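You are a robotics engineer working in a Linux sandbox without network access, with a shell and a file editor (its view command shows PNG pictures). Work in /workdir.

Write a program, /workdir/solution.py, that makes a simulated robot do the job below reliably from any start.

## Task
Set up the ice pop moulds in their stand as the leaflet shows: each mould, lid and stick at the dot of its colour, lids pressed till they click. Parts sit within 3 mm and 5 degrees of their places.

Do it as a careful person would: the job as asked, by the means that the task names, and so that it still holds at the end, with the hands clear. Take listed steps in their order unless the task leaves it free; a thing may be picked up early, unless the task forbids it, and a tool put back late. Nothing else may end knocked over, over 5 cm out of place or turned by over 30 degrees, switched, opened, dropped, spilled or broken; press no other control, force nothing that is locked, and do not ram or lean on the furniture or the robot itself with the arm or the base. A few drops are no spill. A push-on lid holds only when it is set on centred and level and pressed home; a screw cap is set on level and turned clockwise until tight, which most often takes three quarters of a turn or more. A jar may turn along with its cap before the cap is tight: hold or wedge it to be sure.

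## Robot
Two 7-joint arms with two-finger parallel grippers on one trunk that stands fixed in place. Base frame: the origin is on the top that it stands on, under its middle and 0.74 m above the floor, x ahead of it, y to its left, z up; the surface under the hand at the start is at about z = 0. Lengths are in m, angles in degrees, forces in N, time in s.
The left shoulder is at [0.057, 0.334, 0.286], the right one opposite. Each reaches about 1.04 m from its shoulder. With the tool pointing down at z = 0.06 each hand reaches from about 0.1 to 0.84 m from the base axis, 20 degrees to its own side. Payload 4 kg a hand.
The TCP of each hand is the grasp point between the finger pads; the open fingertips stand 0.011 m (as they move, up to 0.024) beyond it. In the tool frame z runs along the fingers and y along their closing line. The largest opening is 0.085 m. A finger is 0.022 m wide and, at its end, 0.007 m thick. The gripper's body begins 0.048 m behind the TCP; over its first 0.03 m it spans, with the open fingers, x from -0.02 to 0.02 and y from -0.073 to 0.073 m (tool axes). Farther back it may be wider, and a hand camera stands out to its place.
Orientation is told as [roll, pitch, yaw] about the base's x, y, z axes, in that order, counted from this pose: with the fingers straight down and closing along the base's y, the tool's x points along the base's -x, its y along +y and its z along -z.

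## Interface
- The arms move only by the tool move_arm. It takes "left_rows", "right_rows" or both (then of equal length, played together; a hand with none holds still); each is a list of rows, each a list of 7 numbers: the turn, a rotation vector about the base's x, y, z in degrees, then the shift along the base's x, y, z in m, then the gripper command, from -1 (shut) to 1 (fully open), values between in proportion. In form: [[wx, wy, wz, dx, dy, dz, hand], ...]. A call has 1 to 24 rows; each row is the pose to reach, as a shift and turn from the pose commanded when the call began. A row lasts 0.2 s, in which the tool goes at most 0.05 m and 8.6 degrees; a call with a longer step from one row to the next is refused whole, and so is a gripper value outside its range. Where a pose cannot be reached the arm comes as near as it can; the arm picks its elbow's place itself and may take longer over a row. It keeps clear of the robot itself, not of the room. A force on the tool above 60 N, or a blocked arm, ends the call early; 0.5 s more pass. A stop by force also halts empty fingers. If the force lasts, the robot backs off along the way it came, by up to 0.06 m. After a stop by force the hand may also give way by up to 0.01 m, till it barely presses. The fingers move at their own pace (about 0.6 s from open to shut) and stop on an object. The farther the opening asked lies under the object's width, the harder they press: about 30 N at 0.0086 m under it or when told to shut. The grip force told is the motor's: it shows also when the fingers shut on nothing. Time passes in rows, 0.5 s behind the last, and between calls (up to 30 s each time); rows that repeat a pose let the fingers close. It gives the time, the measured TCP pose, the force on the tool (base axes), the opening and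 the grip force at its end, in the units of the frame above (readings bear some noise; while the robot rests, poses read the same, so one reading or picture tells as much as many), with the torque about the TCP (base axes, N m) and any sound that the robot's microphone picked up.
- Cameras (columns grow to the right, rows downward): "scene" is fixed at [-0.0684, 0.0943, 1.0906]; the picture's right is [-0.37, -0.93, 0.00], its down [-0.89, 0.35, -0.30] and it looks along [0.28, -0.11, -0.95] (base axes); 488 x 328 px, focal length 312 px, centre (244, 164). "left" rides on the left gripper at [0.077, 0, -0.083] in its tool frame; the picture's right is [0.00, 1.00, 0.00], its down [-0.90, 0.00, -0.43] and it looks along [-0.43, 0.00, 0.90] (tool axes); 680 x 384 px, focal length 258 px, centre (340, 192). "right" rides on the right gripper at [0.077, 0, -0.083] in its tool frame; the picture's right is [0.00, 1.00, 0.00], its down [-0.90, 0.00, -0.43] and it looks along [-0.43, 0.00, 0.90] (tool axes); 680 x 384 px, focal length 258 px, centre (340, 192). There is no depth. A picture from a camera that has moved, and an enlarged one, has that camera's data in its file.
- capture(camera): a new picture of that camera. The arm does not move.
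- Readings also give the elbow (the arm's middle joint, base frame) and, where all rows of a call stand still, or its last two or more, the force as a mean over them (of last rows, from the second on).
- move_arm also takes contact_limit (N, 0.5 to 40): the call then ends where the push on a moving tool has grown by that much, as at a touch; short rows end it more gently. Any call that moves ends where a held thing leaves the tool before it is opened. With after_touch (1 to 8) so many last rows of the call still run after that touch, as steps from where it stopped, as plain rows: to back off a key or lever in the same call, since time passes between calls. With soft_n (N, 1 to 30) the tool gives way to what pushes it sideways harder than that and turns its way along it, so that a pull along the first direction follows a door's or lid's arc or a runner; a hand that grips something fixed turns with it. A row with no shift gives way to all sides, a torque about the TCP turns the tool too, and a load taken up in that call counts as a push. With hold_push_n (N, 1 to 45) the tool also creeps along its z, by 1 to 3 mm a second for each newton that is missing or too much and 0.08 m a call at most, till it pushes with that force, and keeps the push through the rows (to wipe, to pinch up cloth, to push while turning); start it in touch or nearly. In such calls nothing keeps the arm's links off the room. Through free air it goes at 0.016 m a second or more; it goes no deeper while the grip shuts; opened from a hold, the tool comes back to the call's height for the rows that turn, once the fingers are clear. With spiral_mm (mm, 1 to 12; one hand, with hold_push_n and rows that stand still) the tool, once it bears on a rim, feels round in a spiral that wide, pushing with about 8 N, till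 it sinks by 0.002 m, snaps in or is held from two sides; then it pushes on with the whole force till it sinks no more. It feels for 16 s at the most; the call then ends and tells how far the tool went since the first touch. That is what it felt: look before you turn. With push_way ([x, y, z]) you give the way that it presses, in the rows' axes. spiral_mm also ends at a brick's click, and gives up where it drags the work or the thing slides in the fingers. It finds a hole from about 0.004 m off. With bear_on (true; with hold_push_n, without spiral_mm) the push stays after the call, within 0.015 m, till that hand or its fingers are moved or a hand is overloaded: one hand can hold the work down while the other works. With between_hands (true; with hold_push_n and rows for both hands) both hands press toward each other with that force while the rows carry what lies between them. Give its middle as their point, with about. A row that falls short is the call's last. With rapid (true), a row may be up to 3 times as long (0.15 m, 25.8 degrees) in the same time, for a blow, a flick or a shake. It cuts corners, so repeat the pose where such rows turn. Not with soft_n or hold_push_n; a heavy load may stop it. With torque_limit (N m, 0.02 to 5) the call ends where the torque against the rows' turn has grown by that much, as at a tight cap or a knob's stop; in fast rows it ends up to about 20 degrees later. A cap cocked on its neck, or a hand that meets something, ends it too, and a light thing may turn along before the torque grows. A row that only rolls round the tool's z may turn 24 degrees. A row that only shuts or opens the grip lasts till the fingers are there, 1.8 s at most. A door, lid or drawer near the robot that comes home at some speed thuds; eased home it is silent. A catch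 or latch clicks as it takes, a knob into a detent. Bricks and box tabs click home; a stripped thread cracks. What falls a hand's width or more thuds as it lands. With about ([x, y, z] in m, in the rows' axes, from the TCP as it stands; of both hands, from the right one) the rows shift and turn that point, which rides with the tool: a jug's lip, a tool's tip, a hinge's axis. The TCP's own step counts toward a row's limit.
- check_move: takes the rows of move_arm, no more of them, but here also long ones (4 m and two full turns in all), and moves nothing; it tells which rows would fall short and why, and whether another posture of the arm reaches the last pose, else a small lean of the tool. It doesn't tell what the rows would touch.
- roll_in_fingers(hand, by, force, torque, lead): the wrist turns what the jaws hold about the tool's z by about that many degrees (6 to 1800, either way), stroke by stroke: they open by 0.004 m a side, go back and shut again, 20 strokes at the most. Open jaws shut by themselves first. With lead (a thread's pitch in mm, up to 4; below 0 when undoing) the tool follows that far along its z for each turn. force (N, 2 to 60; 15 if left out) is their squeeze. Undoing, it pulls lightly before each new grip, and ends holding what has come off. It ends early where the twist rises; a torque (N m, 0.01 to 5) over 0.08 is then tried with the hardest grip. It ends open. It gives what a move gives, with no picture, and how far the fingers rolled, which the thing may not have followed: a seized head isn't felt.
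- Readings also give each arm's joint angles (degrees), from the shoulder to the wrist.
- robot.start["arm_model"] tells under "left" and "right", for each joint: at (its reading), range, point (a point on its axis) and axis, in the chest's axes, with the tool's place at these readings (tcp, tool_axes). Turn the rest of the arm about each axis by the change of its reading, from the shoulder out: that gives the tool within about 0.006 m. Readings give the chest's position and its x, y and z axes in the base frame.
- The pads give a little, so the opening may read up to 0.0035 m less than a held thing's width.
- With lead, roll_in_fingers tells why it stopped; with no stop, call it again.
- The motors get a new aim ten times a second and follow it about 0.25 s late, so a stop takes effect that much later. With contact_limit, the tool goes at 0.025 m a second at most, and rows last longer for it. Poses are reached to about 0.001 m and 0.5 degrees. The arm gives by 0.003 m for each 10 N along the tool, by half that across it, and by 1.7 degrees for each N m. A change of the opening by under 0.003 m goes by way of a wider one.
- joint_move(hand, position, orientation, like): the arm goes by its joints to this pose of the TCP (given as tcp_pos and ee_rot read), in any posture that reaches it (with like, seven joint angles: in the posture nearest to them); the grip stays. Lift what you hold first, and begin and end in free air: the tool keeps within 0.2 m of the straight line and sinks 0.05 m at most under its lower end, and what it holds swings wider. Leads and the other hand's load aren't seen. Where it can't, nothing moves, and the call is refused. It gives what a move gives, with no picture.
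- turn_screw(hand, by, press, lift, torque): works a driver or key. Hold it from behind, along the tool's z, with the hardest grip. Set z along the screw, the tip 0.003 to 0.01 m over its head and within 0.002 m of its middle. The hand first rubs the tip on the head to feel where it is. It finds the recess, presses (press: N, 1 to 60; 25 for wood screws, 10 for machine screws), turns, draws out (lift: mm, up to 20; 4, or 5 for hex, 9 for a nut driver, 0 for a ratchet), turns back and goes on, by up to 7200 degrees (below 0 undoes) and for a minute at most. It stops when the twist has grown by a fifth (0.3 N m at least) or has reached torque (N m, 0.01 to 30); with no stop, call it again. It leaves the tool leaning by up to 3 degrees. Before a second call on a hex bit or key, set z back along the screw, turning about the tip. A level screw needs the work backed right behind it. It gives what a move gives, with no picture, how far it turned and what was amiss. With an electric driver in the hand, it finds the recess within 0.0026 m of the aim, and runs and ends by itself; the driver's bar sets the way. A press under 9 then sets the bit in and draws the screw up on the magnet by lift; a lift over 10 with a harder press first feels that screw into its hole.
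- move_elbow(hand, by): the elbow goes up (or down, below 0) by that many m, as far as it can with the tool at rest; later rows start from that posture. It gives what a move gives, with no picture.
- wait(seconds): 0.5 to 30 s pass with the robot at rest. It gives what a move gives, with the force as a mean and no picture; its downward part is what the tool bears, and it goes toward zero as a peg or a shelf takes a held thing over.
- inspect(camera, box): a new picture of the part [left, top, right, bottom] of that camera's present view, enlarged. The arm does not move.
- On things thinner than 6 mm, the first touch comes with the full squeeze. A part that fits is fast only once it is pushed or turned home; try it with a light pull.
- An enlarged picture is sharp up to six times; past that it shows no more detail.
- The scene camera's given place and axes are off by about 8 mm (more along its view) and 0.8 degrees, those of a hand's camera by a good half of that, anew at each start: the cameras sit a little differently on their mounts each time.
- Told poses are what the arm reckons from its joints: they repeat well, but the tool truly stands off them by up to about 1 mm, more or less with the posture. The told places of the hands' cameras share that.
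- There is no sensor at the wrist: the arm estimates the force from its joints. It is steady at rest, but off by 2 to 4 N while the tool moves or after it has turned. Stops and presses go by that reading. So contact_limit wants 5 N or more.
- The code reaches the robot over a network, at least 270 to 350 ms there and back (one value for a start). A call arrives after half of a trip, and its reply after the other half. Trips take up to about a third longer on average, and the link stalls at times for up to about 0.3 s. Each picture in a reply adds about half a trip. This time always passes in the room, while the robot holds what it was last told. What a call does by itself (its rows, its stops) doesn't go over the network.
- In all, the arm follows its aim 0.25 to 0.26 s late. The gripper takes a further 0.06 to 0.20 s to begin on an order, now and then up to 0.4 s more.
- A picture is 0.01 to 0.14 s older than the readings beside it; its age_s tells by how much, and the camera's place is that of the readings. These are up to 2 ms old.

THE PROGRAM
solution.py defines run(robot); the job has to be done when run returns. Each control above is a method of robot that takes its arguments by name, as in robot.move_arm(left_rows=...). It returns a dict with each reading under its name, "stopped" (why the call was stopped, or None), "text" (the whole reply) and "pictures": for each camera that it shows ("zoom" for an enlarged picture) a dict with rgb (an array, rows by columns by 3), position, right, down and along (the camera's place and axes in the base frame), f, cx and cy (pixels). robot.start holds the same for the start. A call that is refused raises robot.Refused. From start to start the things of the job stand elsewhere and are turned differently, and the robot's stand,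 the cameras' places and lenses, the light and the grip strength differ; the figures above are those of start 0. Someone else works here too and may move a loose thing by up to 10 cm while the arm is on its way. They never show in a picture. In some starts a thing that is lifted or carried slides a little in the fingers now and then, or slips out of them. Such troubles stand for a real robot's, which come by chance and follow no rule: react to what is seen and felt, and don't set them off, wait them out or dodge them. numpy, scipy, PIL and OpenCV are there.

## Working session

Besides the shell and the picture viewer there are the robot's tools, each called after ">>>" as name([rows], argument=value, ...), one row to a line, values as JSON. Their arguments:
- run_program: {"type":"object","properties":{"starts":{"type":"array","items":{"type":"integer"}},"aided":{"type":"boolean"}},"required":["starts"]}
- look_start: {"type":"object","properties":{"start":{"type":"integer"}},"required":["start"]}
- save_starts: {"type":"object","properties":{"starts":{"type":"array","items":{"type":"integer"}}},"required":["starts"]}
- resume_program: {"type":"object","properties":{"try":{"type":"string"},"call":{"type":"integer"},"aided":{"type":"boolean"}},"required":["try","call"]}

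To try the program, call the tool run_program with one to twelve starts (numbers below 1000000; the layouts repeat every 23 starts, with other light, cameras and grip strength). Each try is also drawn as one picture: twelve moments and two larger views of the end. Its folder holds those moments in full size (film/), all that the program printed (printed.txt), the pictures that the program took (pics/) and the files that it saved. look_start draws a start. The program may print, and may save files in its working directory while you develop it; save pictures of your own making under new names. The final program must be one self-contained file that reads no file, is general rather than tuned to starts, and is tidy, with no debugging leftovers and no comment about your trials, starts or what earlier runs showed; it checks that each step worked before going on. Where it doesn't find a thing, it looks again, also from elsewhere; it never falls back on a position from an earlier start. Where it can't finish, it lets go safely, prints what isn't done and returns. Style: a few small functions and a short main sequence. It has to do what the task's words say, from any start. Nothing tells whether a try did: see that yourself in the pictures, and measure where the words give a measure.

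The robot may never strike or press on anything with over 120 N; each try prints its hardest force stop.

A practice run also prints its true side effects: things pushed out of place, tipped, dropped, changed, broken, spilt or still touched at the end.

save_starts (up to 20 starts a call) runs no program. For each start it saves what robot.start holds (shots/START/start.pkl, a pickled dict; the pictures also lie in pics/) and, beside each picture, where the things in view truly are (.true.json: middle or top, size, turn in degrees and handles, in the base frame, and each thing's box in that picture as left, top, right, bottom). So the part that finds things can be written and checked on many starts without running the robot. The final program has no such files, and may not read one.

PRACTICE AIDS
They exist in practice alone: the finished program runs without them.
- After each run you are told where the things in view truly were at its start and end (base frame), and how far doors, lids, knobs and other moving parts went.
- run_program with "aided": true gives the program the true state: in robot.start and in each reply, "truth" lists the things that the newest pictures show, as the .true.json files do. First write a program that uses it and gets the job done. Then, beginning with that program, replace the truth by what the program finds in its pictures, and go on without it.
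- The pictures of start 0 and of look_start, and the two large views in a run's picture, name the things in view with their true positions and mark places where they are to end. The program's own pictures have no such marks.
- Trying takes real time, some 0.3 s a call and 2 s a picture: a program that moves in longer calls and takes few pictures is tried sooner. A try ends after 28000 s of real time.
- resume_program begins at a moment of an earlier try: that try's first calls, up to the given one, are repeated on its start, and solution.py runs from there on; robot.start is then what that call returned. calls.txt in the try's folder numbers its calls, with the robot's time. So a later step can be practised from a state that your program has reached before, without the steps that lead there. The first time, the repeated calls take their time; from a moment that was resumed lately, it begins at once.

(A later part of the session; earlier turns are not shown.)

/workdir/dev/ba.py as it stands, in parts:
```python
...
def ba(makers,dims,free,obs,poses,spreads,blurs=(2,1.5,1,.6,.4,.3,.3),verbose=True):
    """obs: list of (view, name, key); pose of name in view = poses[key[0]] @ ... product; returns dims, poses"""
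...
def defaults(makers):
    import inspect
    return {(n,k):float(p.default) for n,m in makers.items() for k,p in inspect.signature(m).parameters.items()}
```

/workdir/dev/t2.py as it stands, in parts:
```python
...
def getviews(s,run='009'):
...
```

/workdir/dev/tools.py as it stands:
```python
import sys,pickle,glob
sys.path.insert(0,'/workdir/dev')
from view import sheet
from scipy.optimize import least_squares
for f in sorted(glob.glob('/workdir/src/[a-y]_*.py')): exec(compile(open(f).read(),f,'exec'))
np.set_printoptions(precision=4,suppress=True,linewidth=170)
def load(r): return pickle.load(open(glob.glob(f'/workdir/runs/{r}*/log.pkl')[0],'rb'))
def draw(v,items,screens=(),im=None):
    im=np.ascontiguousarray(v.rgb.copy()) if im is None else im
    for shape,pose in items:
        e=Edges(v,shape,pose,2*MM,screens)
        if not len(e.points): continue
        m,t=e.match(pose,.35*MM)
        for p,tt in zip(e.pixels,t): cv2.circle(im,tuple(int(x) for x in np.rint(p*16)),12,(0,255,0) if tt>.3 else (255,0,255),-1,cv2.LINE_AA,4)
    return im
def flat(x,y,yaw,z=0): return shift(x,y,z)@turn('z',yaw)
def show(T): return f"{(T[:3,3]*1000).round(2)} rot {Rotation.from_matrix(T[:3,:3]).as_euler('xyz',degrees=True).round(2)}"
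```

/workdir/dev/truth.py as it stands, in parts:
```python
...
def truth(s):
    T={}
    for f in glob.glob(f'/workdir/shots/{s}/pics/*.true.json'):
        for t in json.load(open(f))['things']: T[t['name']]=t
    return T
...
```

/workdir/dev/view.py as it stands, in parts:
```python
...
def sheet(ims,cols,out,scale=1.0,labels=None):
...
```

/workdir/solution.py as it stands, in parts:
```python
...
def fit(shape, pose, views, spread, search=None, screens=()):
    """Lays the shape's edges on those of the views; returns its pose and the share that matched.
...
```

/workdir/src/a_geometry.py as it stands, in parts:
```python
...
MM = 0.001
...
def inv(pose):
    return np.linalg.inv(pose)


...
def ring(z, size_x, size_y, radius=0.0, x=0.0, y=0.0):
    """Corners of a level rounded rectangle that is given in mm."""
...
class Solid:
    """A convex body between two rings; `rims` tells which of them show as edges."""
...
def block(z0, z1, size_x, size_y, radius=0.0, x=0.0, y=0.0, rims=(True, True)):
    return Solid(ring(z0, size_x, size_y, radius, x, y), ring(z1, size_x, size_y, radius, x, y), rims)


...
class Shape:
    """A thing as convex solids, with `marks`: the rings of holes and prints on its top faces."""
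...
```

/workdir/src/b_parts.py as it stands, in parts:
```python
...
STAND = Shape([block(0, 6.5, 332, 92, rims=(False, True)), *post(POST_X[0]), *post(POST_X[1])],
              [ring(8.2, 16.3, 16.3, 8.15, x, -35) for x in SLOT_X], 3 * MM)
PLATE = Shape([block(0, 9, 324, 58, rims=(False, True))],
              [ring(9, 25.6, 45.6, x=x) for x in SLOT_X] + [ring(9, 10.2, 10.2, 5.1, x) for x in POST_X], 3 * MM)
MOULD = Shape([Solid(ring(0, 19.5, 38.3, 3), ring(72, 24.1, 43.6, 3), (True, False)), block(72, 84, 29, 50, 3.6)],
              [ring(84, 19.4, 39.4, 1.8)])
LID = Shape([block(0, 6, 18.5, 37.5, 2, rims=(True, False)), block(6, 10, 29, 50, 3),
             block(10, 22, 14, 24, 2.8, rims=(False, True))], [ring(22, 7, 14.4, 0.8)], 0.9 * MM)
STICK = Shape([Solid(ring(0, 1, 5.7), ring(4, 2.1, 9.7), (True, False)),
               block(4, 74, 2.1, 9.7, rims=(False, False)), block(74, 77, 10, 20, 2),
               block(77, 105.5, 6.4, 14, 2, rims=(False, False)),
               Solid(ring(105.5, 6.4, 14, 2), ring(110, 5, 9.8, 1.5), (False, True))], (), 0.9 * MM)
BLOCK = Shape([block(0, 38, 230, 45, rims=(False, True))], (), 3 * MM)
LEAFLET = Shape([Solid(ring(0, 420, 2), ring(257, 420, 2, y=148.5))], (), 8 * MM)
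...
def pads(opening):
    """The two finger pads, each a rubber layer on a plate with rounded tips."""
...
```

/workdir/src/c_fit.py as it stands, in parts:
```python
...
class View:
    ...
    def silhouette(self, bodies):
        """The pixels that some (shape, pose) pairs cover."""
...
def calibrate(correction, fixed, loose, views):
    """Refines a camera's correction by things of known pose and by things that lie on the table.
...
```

View /workdir/dev/a.png

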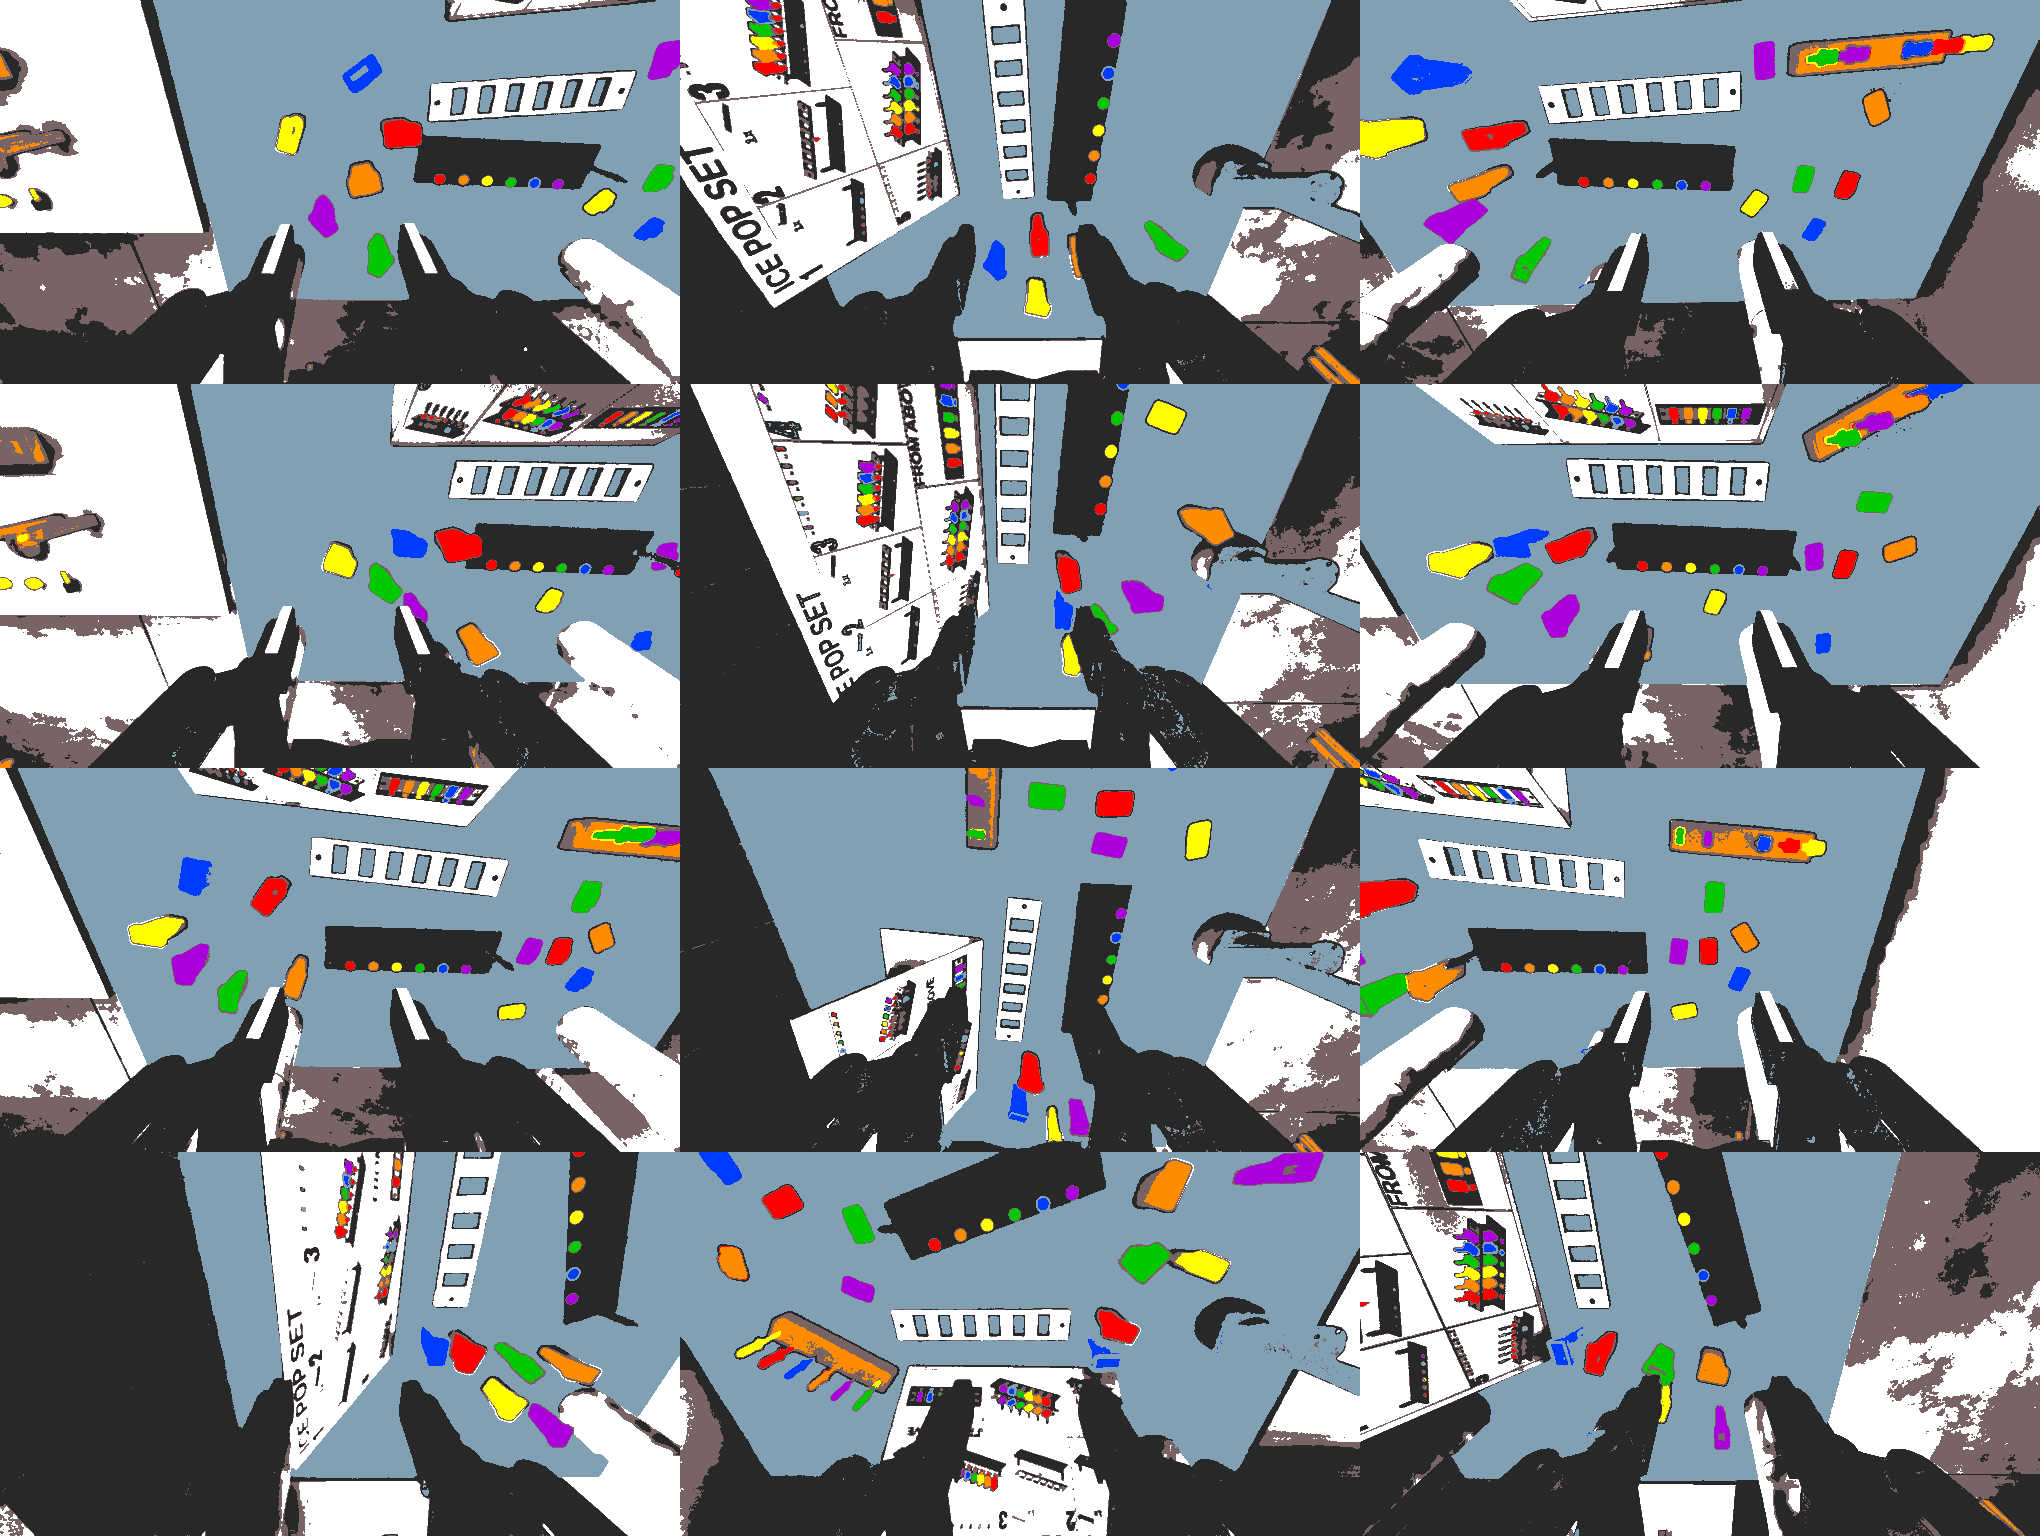

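```bash
cd /workdir/dev && cat > t3.py <<'E'
from t2 import *
from ba import ba,defaults
def make_block(L=230,W=45,H=38,pitch=37,sx=4,sy=12): return Shape([block(0,H,L,W,rims=(False,True))],[],3*MM)
def make_leaf(W=420,H=257,D=148.5,z0=0): return Shape([Solid(ring(z0,W,.5),ring(H,W,.5,y=D))],[],8*MM)
init={0:((530,-138,-82),(464,-473,95)),7:((455,-84,-88),(494,-478,117)),13:((476,205,-95),(435,-275,85)),15:((401,98,0),(746,61,148))}
ims=[]
for s in init:
    D=getviews(s); T=truth(s); V=D['left']['views']+D['right']['views']
    loose=[]
    for n,sh in (('slotted plate',PLATE),('mould stand',STAND)):
        p,q=fit(sh,flat(*T[n]['centre'][:2],T[n]['yaw']),V,[9,9,0,0,0,3],[8,8,0,0,0,2]); loose.append((sh,p))
    for h,d in D.items():
        c=calibrate(d['cor'],[(pads(d['w']),d['fv'].tool,d['fv'])],loose,d['views'])
        for v in d['views']: v.camera=v.told@c
        print(s,h,show(d['cor']),'->',show(c))
        for (sh,p),n in zip(loose,('slotted plate','mould stand')):
            p,q=fit(sh,p,d['views'],[9,9,3,1,1,3]); print('    ',show(p),round(q,2),T[n]['centre'],T[n]['yaw'])
    mk=dict(block=make_block,leaf=make_leaf); dims=defaults(mk)
    poses={k:flat(a[0]*MM,a[1]*MM,a[2]) for k,a in zip(('leaf','block'),init[s])}
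    poses['leaf'],q=fit(LEAFLET,poses['leaf'],V,[20,20,0,0,0,3],[25,25,0,0,0,5]); poses['block'],q2=fit(BLOCK,poses['block'],V,[20,20,0,0,0,3],[12,12,0,0,0,5])
    S,P=ba(mk,dims,[('block',k) for k in 'LWH']+[('leaf',k) for k in ('W','H','D')],[(v,n,[n]) for v in V for n in mk],poses,{k:[20,20,0,0,0,5] for k in mk},blurs=(8,6,4,3,2,1,.6),verbose=False)
    print(q,q2,[show(p) for p in poses.values()])
    ims+=[draw(V[i],[(S[k],poses[k]) for k in mk]) for i in (2,5,7)]
    for n,t in T.items():
        if 'stick' in n: print('   ',n,(inv(poses['block'])@[*t['centre'],1])[:3]*1000,t['yaw'])
sheet(ims,3,'a.png')
c=pickle.load(open('cal0.pkl','rb')); print(show(inv(c['left'])),show(inv(c['right'])))
E
python3 t3.py
```

```text
0 left [-3.27  2.23 -2.95] rot [ 0.48 -0.02  0.17] -> [-3.02  2.3  -2.93] rot [ 0.51 -0.09  0.34]
     [ 397.58 -108.61    0.8 ] rot [  0.22  -0.06 -86.57] 1.0 [0.396, -0.109, 0.005] -86.0
     [ 279.7  -101.44    0.4 ] rot [  0.35  -0.06 -92.88] 0.76 [0.278, -0.103, 0.043] -93.0
0 right [-1.44 -1.54  3.66] rot [0.22 0.32 0.32] -> [-1.43 -1.4   3.64] rot [0.29 0.33 0.34]
     [ 397.2  -109.43    0.18] rot [  0.11  -0.08 -86.44] 1.0 [0.396, -0.109, 0.005] -86.0
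     [ 279.11 -102.72    0.3 ] rot [  0.36   0.03 -92.74] 0.82 [0.278, -0.103, 0.043] -93.0
{'L_bl': (233.92, 0.79), 'W_bl': (40.57, 0.17), 'H_bl': (38.8, 0.61), 'W_le': (422.15, 0.37), 'H_le': (260.57, 0.31), 'D_le': (145.4, 0.47)}
0.6935817805383023 0.6593264248704663 ['[ 523.65 -163.83    0.  ] rot [  0.     0.   -85.18]', '[ 460.76 -463.99   -0.  ] rot [ 0.    0.   94.52]']
    red stick [-48.0347   1.5513  60.    ] -86.0
    orange stick [26.1292  0.7    60.    ] -86.0
    yellow stick [-82.1654   1.242   60.    ] -86.0
    green stick [99.375   0.9244 60.    ] -86.0
    blue stick [-10.9133   1.6241  60.    ] -86.0
    purple stick [62.2536  0.8516 60.    ] -86.0
7 left [ -2.98   1.1  -10.01] rot [ 0.06  0.   -0.22] -> [-2.84  0.5  -9.72] rot [-0.23 -0.05 -0.18]
     [ 395.1  -148.15    1.15] rot [  0.15  -0.16 -91.11] 1.0 [0.395, -0.147, 0.005] -91.0
     [ 272.1  -207.02    1.77] rot [ -0.47  -0.2  -92.71] 0.76 [0.272, -0.205, 0.043] -93.0
7 right [0.24 1.04 4.96] rot [ 0.13 -0.22  0.15] -> [0.21 1.08 5.01] rot [ 0.13 -0.19  0.18]
     [ 393.45 -148.39    0.31] rot [  0.2   -0.3  -91.11] 1.0 [0.395, -0.147, 0.005] -91.0
     [ 270.46 -207.21    0.26] rot [ -0.27  -0.38 -92.68] 0.77 [0.272, -0.205, 0.043] -93.0
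{'L_bl': (224.67, 1.4), 'W_bl': (40.32, 0.22), 'H_bl': (38.08, 0.48), 'W_le': (420.46, 0.27), 'H_le': (259.28, 0.8), 'D_le': (145.9, 0.9)}
0.7026627218934911 0.5489296636085627 ['[449.38 -87.67  -0.  ] rot [  0.    -0.   -89.94]', '[ 495.66 -468.93    0.  ] rot [ -0.    -0.   118.27]']
    red stick [-52.1673  -1.8546  60.    ] -62.0
    orange stick [21.6568 -1.8186 60.    ] -62.0
    yellow stick [-86.6408  -2.6164  60.    ] -62.0
    green stick [95.4809 -1.7826 60.    ] -62.0
    blue stick [-15.0518  -2.5138  60.    ] -62.0
    purple stick [59.246  -1.5971 60.    ] -62.0
13 left [ 0.49  3.68 -0.06] rot [ 0.16  0.12 -0.32] -> [ 0.63  3.54 -0.05] rot [ 0.08  0.08 -0.22]
     [389.88  86.38  -0.56] rot [  0.04  -0.22 -96.1 ] 1.0 [0.389, 0.088, 0.005] -96.0
     [237.61  63.31  -0.78] rot [ -0.08  -0.31 -91.51] 0.76 [0.237, 0.065, 0.043] -92.0
13 right [-1.38  1.85 -2.32] rot [0.22 0.11 0.19] -> [-1.55  1.93 -2.34] rot [0.25 0.18 0.12]
     [388.96  87.42  -0.28] rot [  0.19  -0.06 -96.  ] 1.0 [0.389, 0.088, 0.005] -96.0
     [237.34  63.96   0.03] rot [ -0.25  -0.13 -91.32] 0.75 [0.237, 0.065, 0.043] -92.0
{'L_bl': (225.97, 0.76), 'W_bl': (40.37, 0.14), 'H_bl': (38.62, 0.46), 'W_le': (421.83, 0.4), 'H_le': (265.14, 0.33), 'D_le': (148.63, 0.43)}
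0.6329787234042553 0.5791044776119403 ['[473.68 211.18  -0.  ] rot [ -0.     0.   -95.96]', '[ 431.09 -272.5    -0.  ] rot [-0.    0.   85.34]']
    red stick [-50.6702  -0.0191  60.    ] -95.0
    orange stick [23.5726  0.0063 60.    ] -95.0
    yellow stick [-84.8015   0.2117  60.    ] -95.0
    green stick [97.7343  1.0285 60.    ] -95.0
    blue stick [-13.5488  -0.0064  60.    ] -95.0
    purple stick [60.6129  1.0157 60.    ] -95.0
15 left [-3.68 -0.2   5.57] rot [-0.2   0.25 -0.24] -> [-3.58 -0.76  5.76] rot [-0.51  0.21 -0.18]
     [451.9    5.28  -0.33] rot [-0.83 -0.13  0.51] 0.99 [0.453, 0.006, 0.005] 0.0
     [ 423.37 -206.07    0.3 ] rot [   0.21    0.08 -160.93] 0.75 [0.424, -0.205, 0.043] -161.0
15 right [-5.72  3.29  6.56] rot [ 0.33 -0.55 -0.05] -> [-5.45  3.47  6.49] rot [ 0.43 -0.66  0.06]
     [452.33   6.25  -0.06] rot [0.02 0.08 0.46] 1.0 [0.453, 0.006, 0.005] 0.0
     [ 423.59 -204.86    0.09] rot [   0.03   -0.02 -161.01] 0.84 [0.424, -0.205, 0.043] -161.0
{'L_bl': (232.06, 0.64), 'W_bl': (45.95, 0.26), 'H_bl': (35.23, 0.4), 'W_le': (422.63, 0.47), 'H_le': (264.38, 0.37), 'D_le': (150.48, 0.15)}
0.6126418152350082 0.4375 ['[396.72  97.89   0.  ] rot [-0.   -0.   -0.44]', '[738.9   57.89  -0.  ] rot [  0.     0.   147.17]']
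    red stick [-48.2756   0.853   60.    ] -34.0
    orange stick [25.7518 -1.372  60.    ] -34.0
    yellow stick [-82.1043   1.6402  60.    ] -34.0
    green stick [99.237  -2.7567 60.    ] -34.0
    blue stick [-10.8417   0.0116  60.    ] -34.0
    purple stick [63.1856 -2.2134 60.    ] -34.0
[-2.89  1.78 -2.66] rot [ 0.49 -0.09  0.13] [-1.51 -1.29  4.06] rot [0.33 0.34 0.31]
```

View /workdir/dev/a.png

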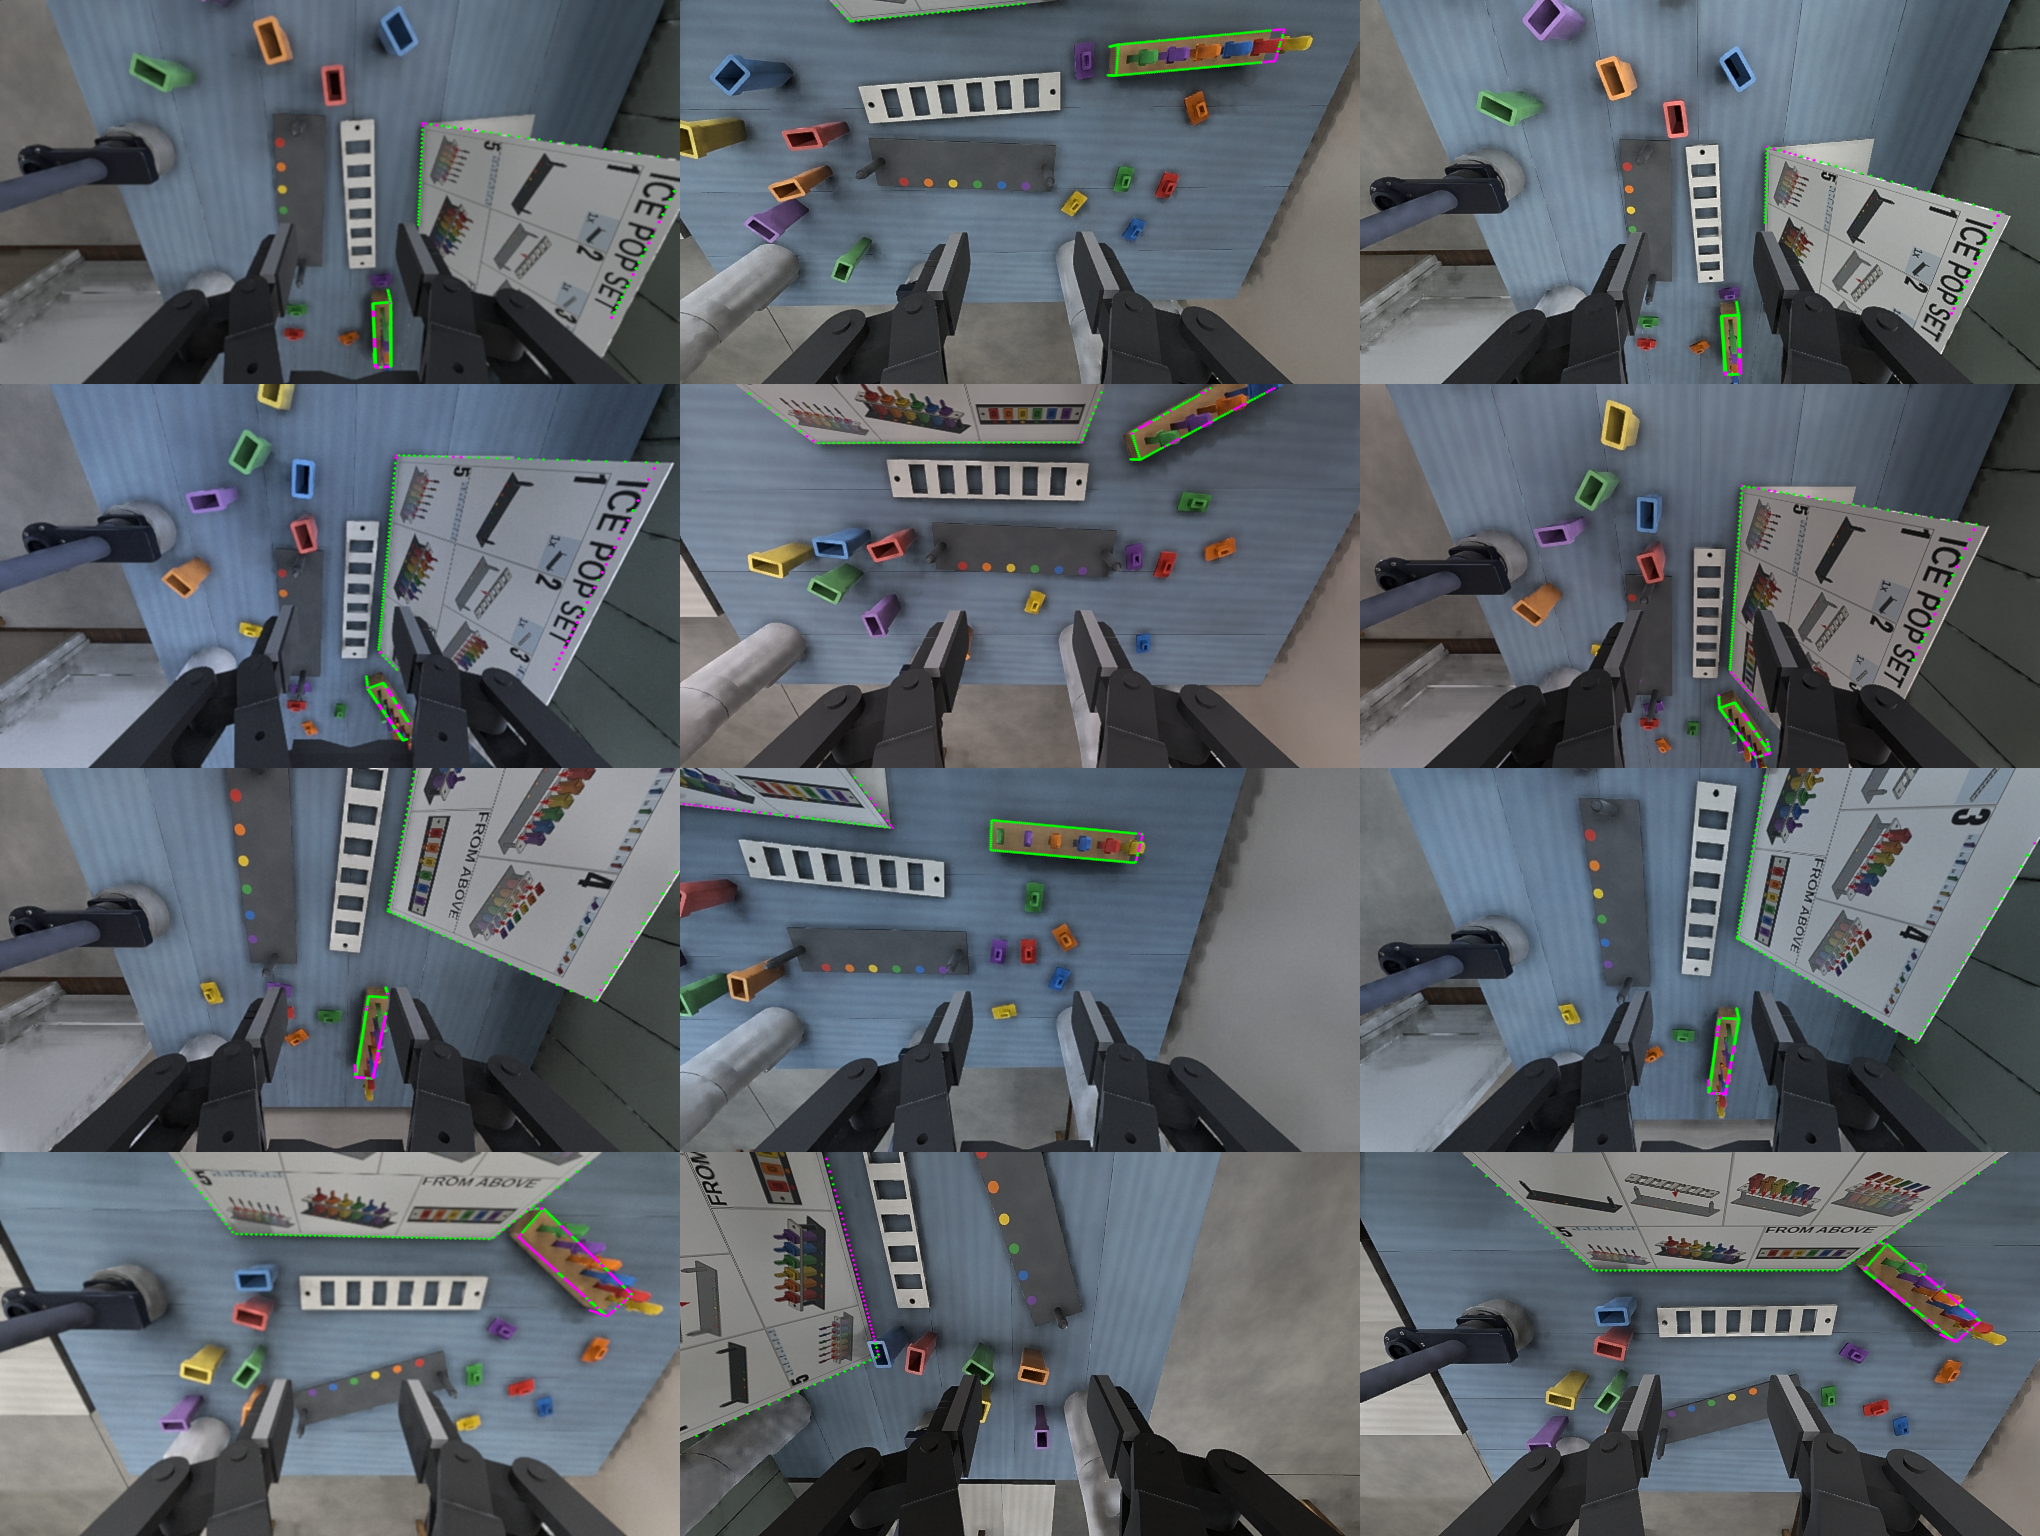

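```bash
cd /workdir/dev && cat > t4.py <<'E'
from t2 import *
blocks={0:(460.3,-456.4,94.5),7:(493.9,-465.7,118.2),13:(431.5,-267,85.3),15:(732.5,62,146)}
W=[];O=[];B=[];TB=[]
for s,b in blocks.items():
    L=pickle.load(open(glob.glob(f'../runs/009*_start{s}/log.pkl')[0],'rb')); D=getviews(s); T=truth(s)
    for h,d in D.items():
        cols=[]
        for v in d['views']: cols.append(v.smooth[v.labels==TABLE])
        bal=TABLE_RGB/np.median(np.vstack(cols),0)
        for v in d['views']:
            hsv=cv2.cvtColor(cv2.GaussianBlur(v.rgb.astype('f'),(0,0),.5)*np.float32(bal/255),cv2.COLOR_RGB2HSV); ok=~v.silhouette(v.screens)
            P=lambda n:flat(*T[n]['centre'][:2],T[n]['yaw'],T[n]['foot_top_z'][0])
            er=lambda m,k=3:cv2.erode(m.astype(np.uint8),np.ones((k,k),np.uint8))>0
            st=v.silhouette([(STICK,P(n)) for n in T if 'stick' in n])
            m=er(v.silhouette([(Shape([block(0,38,217,40)]),flat(b[0]*MM,b[1]*MM,b[2]))])&~st,5)&ok; W.append(hsv[m])
            O.append(hsv[er(v.silhouette([(MOULD,P('orange mould')),(LID,P('orange lid'))]))&ok]); B.append(hsv[er(v.silhouette([(MOULD,P('blue mould'))]))&ok])
            TB.append(hsv[er((v.labels==TABLE)&ok,9)])
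for n,x in (('wood',W),('orange',O),('blue',B),('table',TB)):
    x=np.vstack(x); print(n,len(x)); print(np.percentile(x,[1,5,15,50,85,95,99,99.9],axis=0).T.round(2))
d=pickle.load(open('../shots/0/start.pkl','rb')); print(d.keys()); print([j['range'] for j in d['arm_model']['left']['joints']] if 'joints' in d['arm_model']['left'] else d['arm_model']['left'])
import numpy as np
print(np.array([[*pickle.load(open(f'../shots/{s}/start.pkl','rb'))['left_tcp_pos'],*pickle.load(open(f'../shots/{s}/start.pkl','rb'))['right_tcp_pos']] for s in range(23)]).round(2)[[0,3,7,10,15,19]])
E
python3 t4.py
```

```text
wood 19462
[[ 27.43  28.88  29.83  31.21  32.52  33.38  34.8  320.93]
 [  0.26   0.32   0.37   0.42   0.45   0.47   0.49   0.5 ]
 [  0.26   0.33   0.39   0.48   0.55   0.58   0.62   0.65]]
orange 24298
[[  9.29  17.52  21.99  25.23  27.5   28.29 314.65 358.23]
 [  0.09   0.29   0.46   0.59   0.82   0.88   0.96   0.99]
 [  0.17   0.22   0.3    0.56   0.79   0.89   0.97   1.01]]
blue 20478
[[211.97 212.6  213.14 214.44 216.2  218.25 222.46 334.33]
 [  0.31   0.36   0.41   0.48   0.66   0.77   0.9    0.98]
 [  0.06   0.15   0.22   0.37   0.73   0.8    0.88   0.92]]
table 2576351
[[205.97 208.68 210.02 212.01 213.83 215.01 225.09 228.9 ]
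 [  0.21   0.23   0.24   0.26   0.27   0.28   0.3    0.34]
 [  0.19   0.29   0.4    0.53   0.61   0.65   0.7    0.75]]
dict_keys(['stopped', 'text', 't', 'left_tcp_pos', 'left_ee_rot', 'left_force', 'left_ft_torque', 'left_opening', 'left_finger_force', 'left_joint angles', 'left_elbow', 'right_tcp_pos', 'right_ee_rot', 'right_force', 'right_ft_torque', 'right_opening', 'right_finger_force', 'right_joint angles', 'right_elbow', 'chest position', 'chest axes', 'pictures', 'arm_model'])
{'at': [-36.74, 28.25, -84.67, 92.12, 28.33, 85.66, 130.36], 'range': [[-175.0, 175.0], [-126.0, 126.0], [-175.0, 175.0], [2.0, 145.0], [-175.0, 175.0], [-117.0, 117.0], [-175.0, 175.0]], 'point': [[0.06, 0.33, -0.1283], [0.0568, 0.3343, 0.0], [0.1328, 0.399, 0.1854], [0.2084, 0.4547, 0.3737], [0.3391, 0.2927, 0.3607], [0.4075, 0.2122, 0.3527], [0.4075, 0.2124, 0.1852]], 'axis': [[0.0, 0.0, -1.0], [-0.5982, 0.8014, 0.0], [0.3793, 0.2831, 0.8809], [0.6474, 0.599, -0.4713], [0.6466, -0.759, -0.0764], [0.7613, 0.6484, 0.0021], [0.0011, 0.0019, -1.0]], 'slides': [False, False, False, False, False, False, False], 'tcp': [0.4077, 0.2127, 0.0432], 'tool_axes': [[-1.0, -0.001, -0.0011], [-0.001, 1.0, 0.0019], [0.0011, 0.0019, -1.0]]}
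[[ 0.41  0.21  0.33  0.41 -0.2   0.36]
 [ 0.49  0.6   0.27  0.38  0.02  0.31]
 [ 0.46  0.01  0.36  0.46 -0.43  0.36]
 [ 0.42  0.19  0.32  0.44 -0.14  0.3 ]
 [ 0.46 -0.03  0.37  0.36 -0.51  0.35]
 [ 0.47  0.54  0.29  0.38  0.03  0.33]]
```

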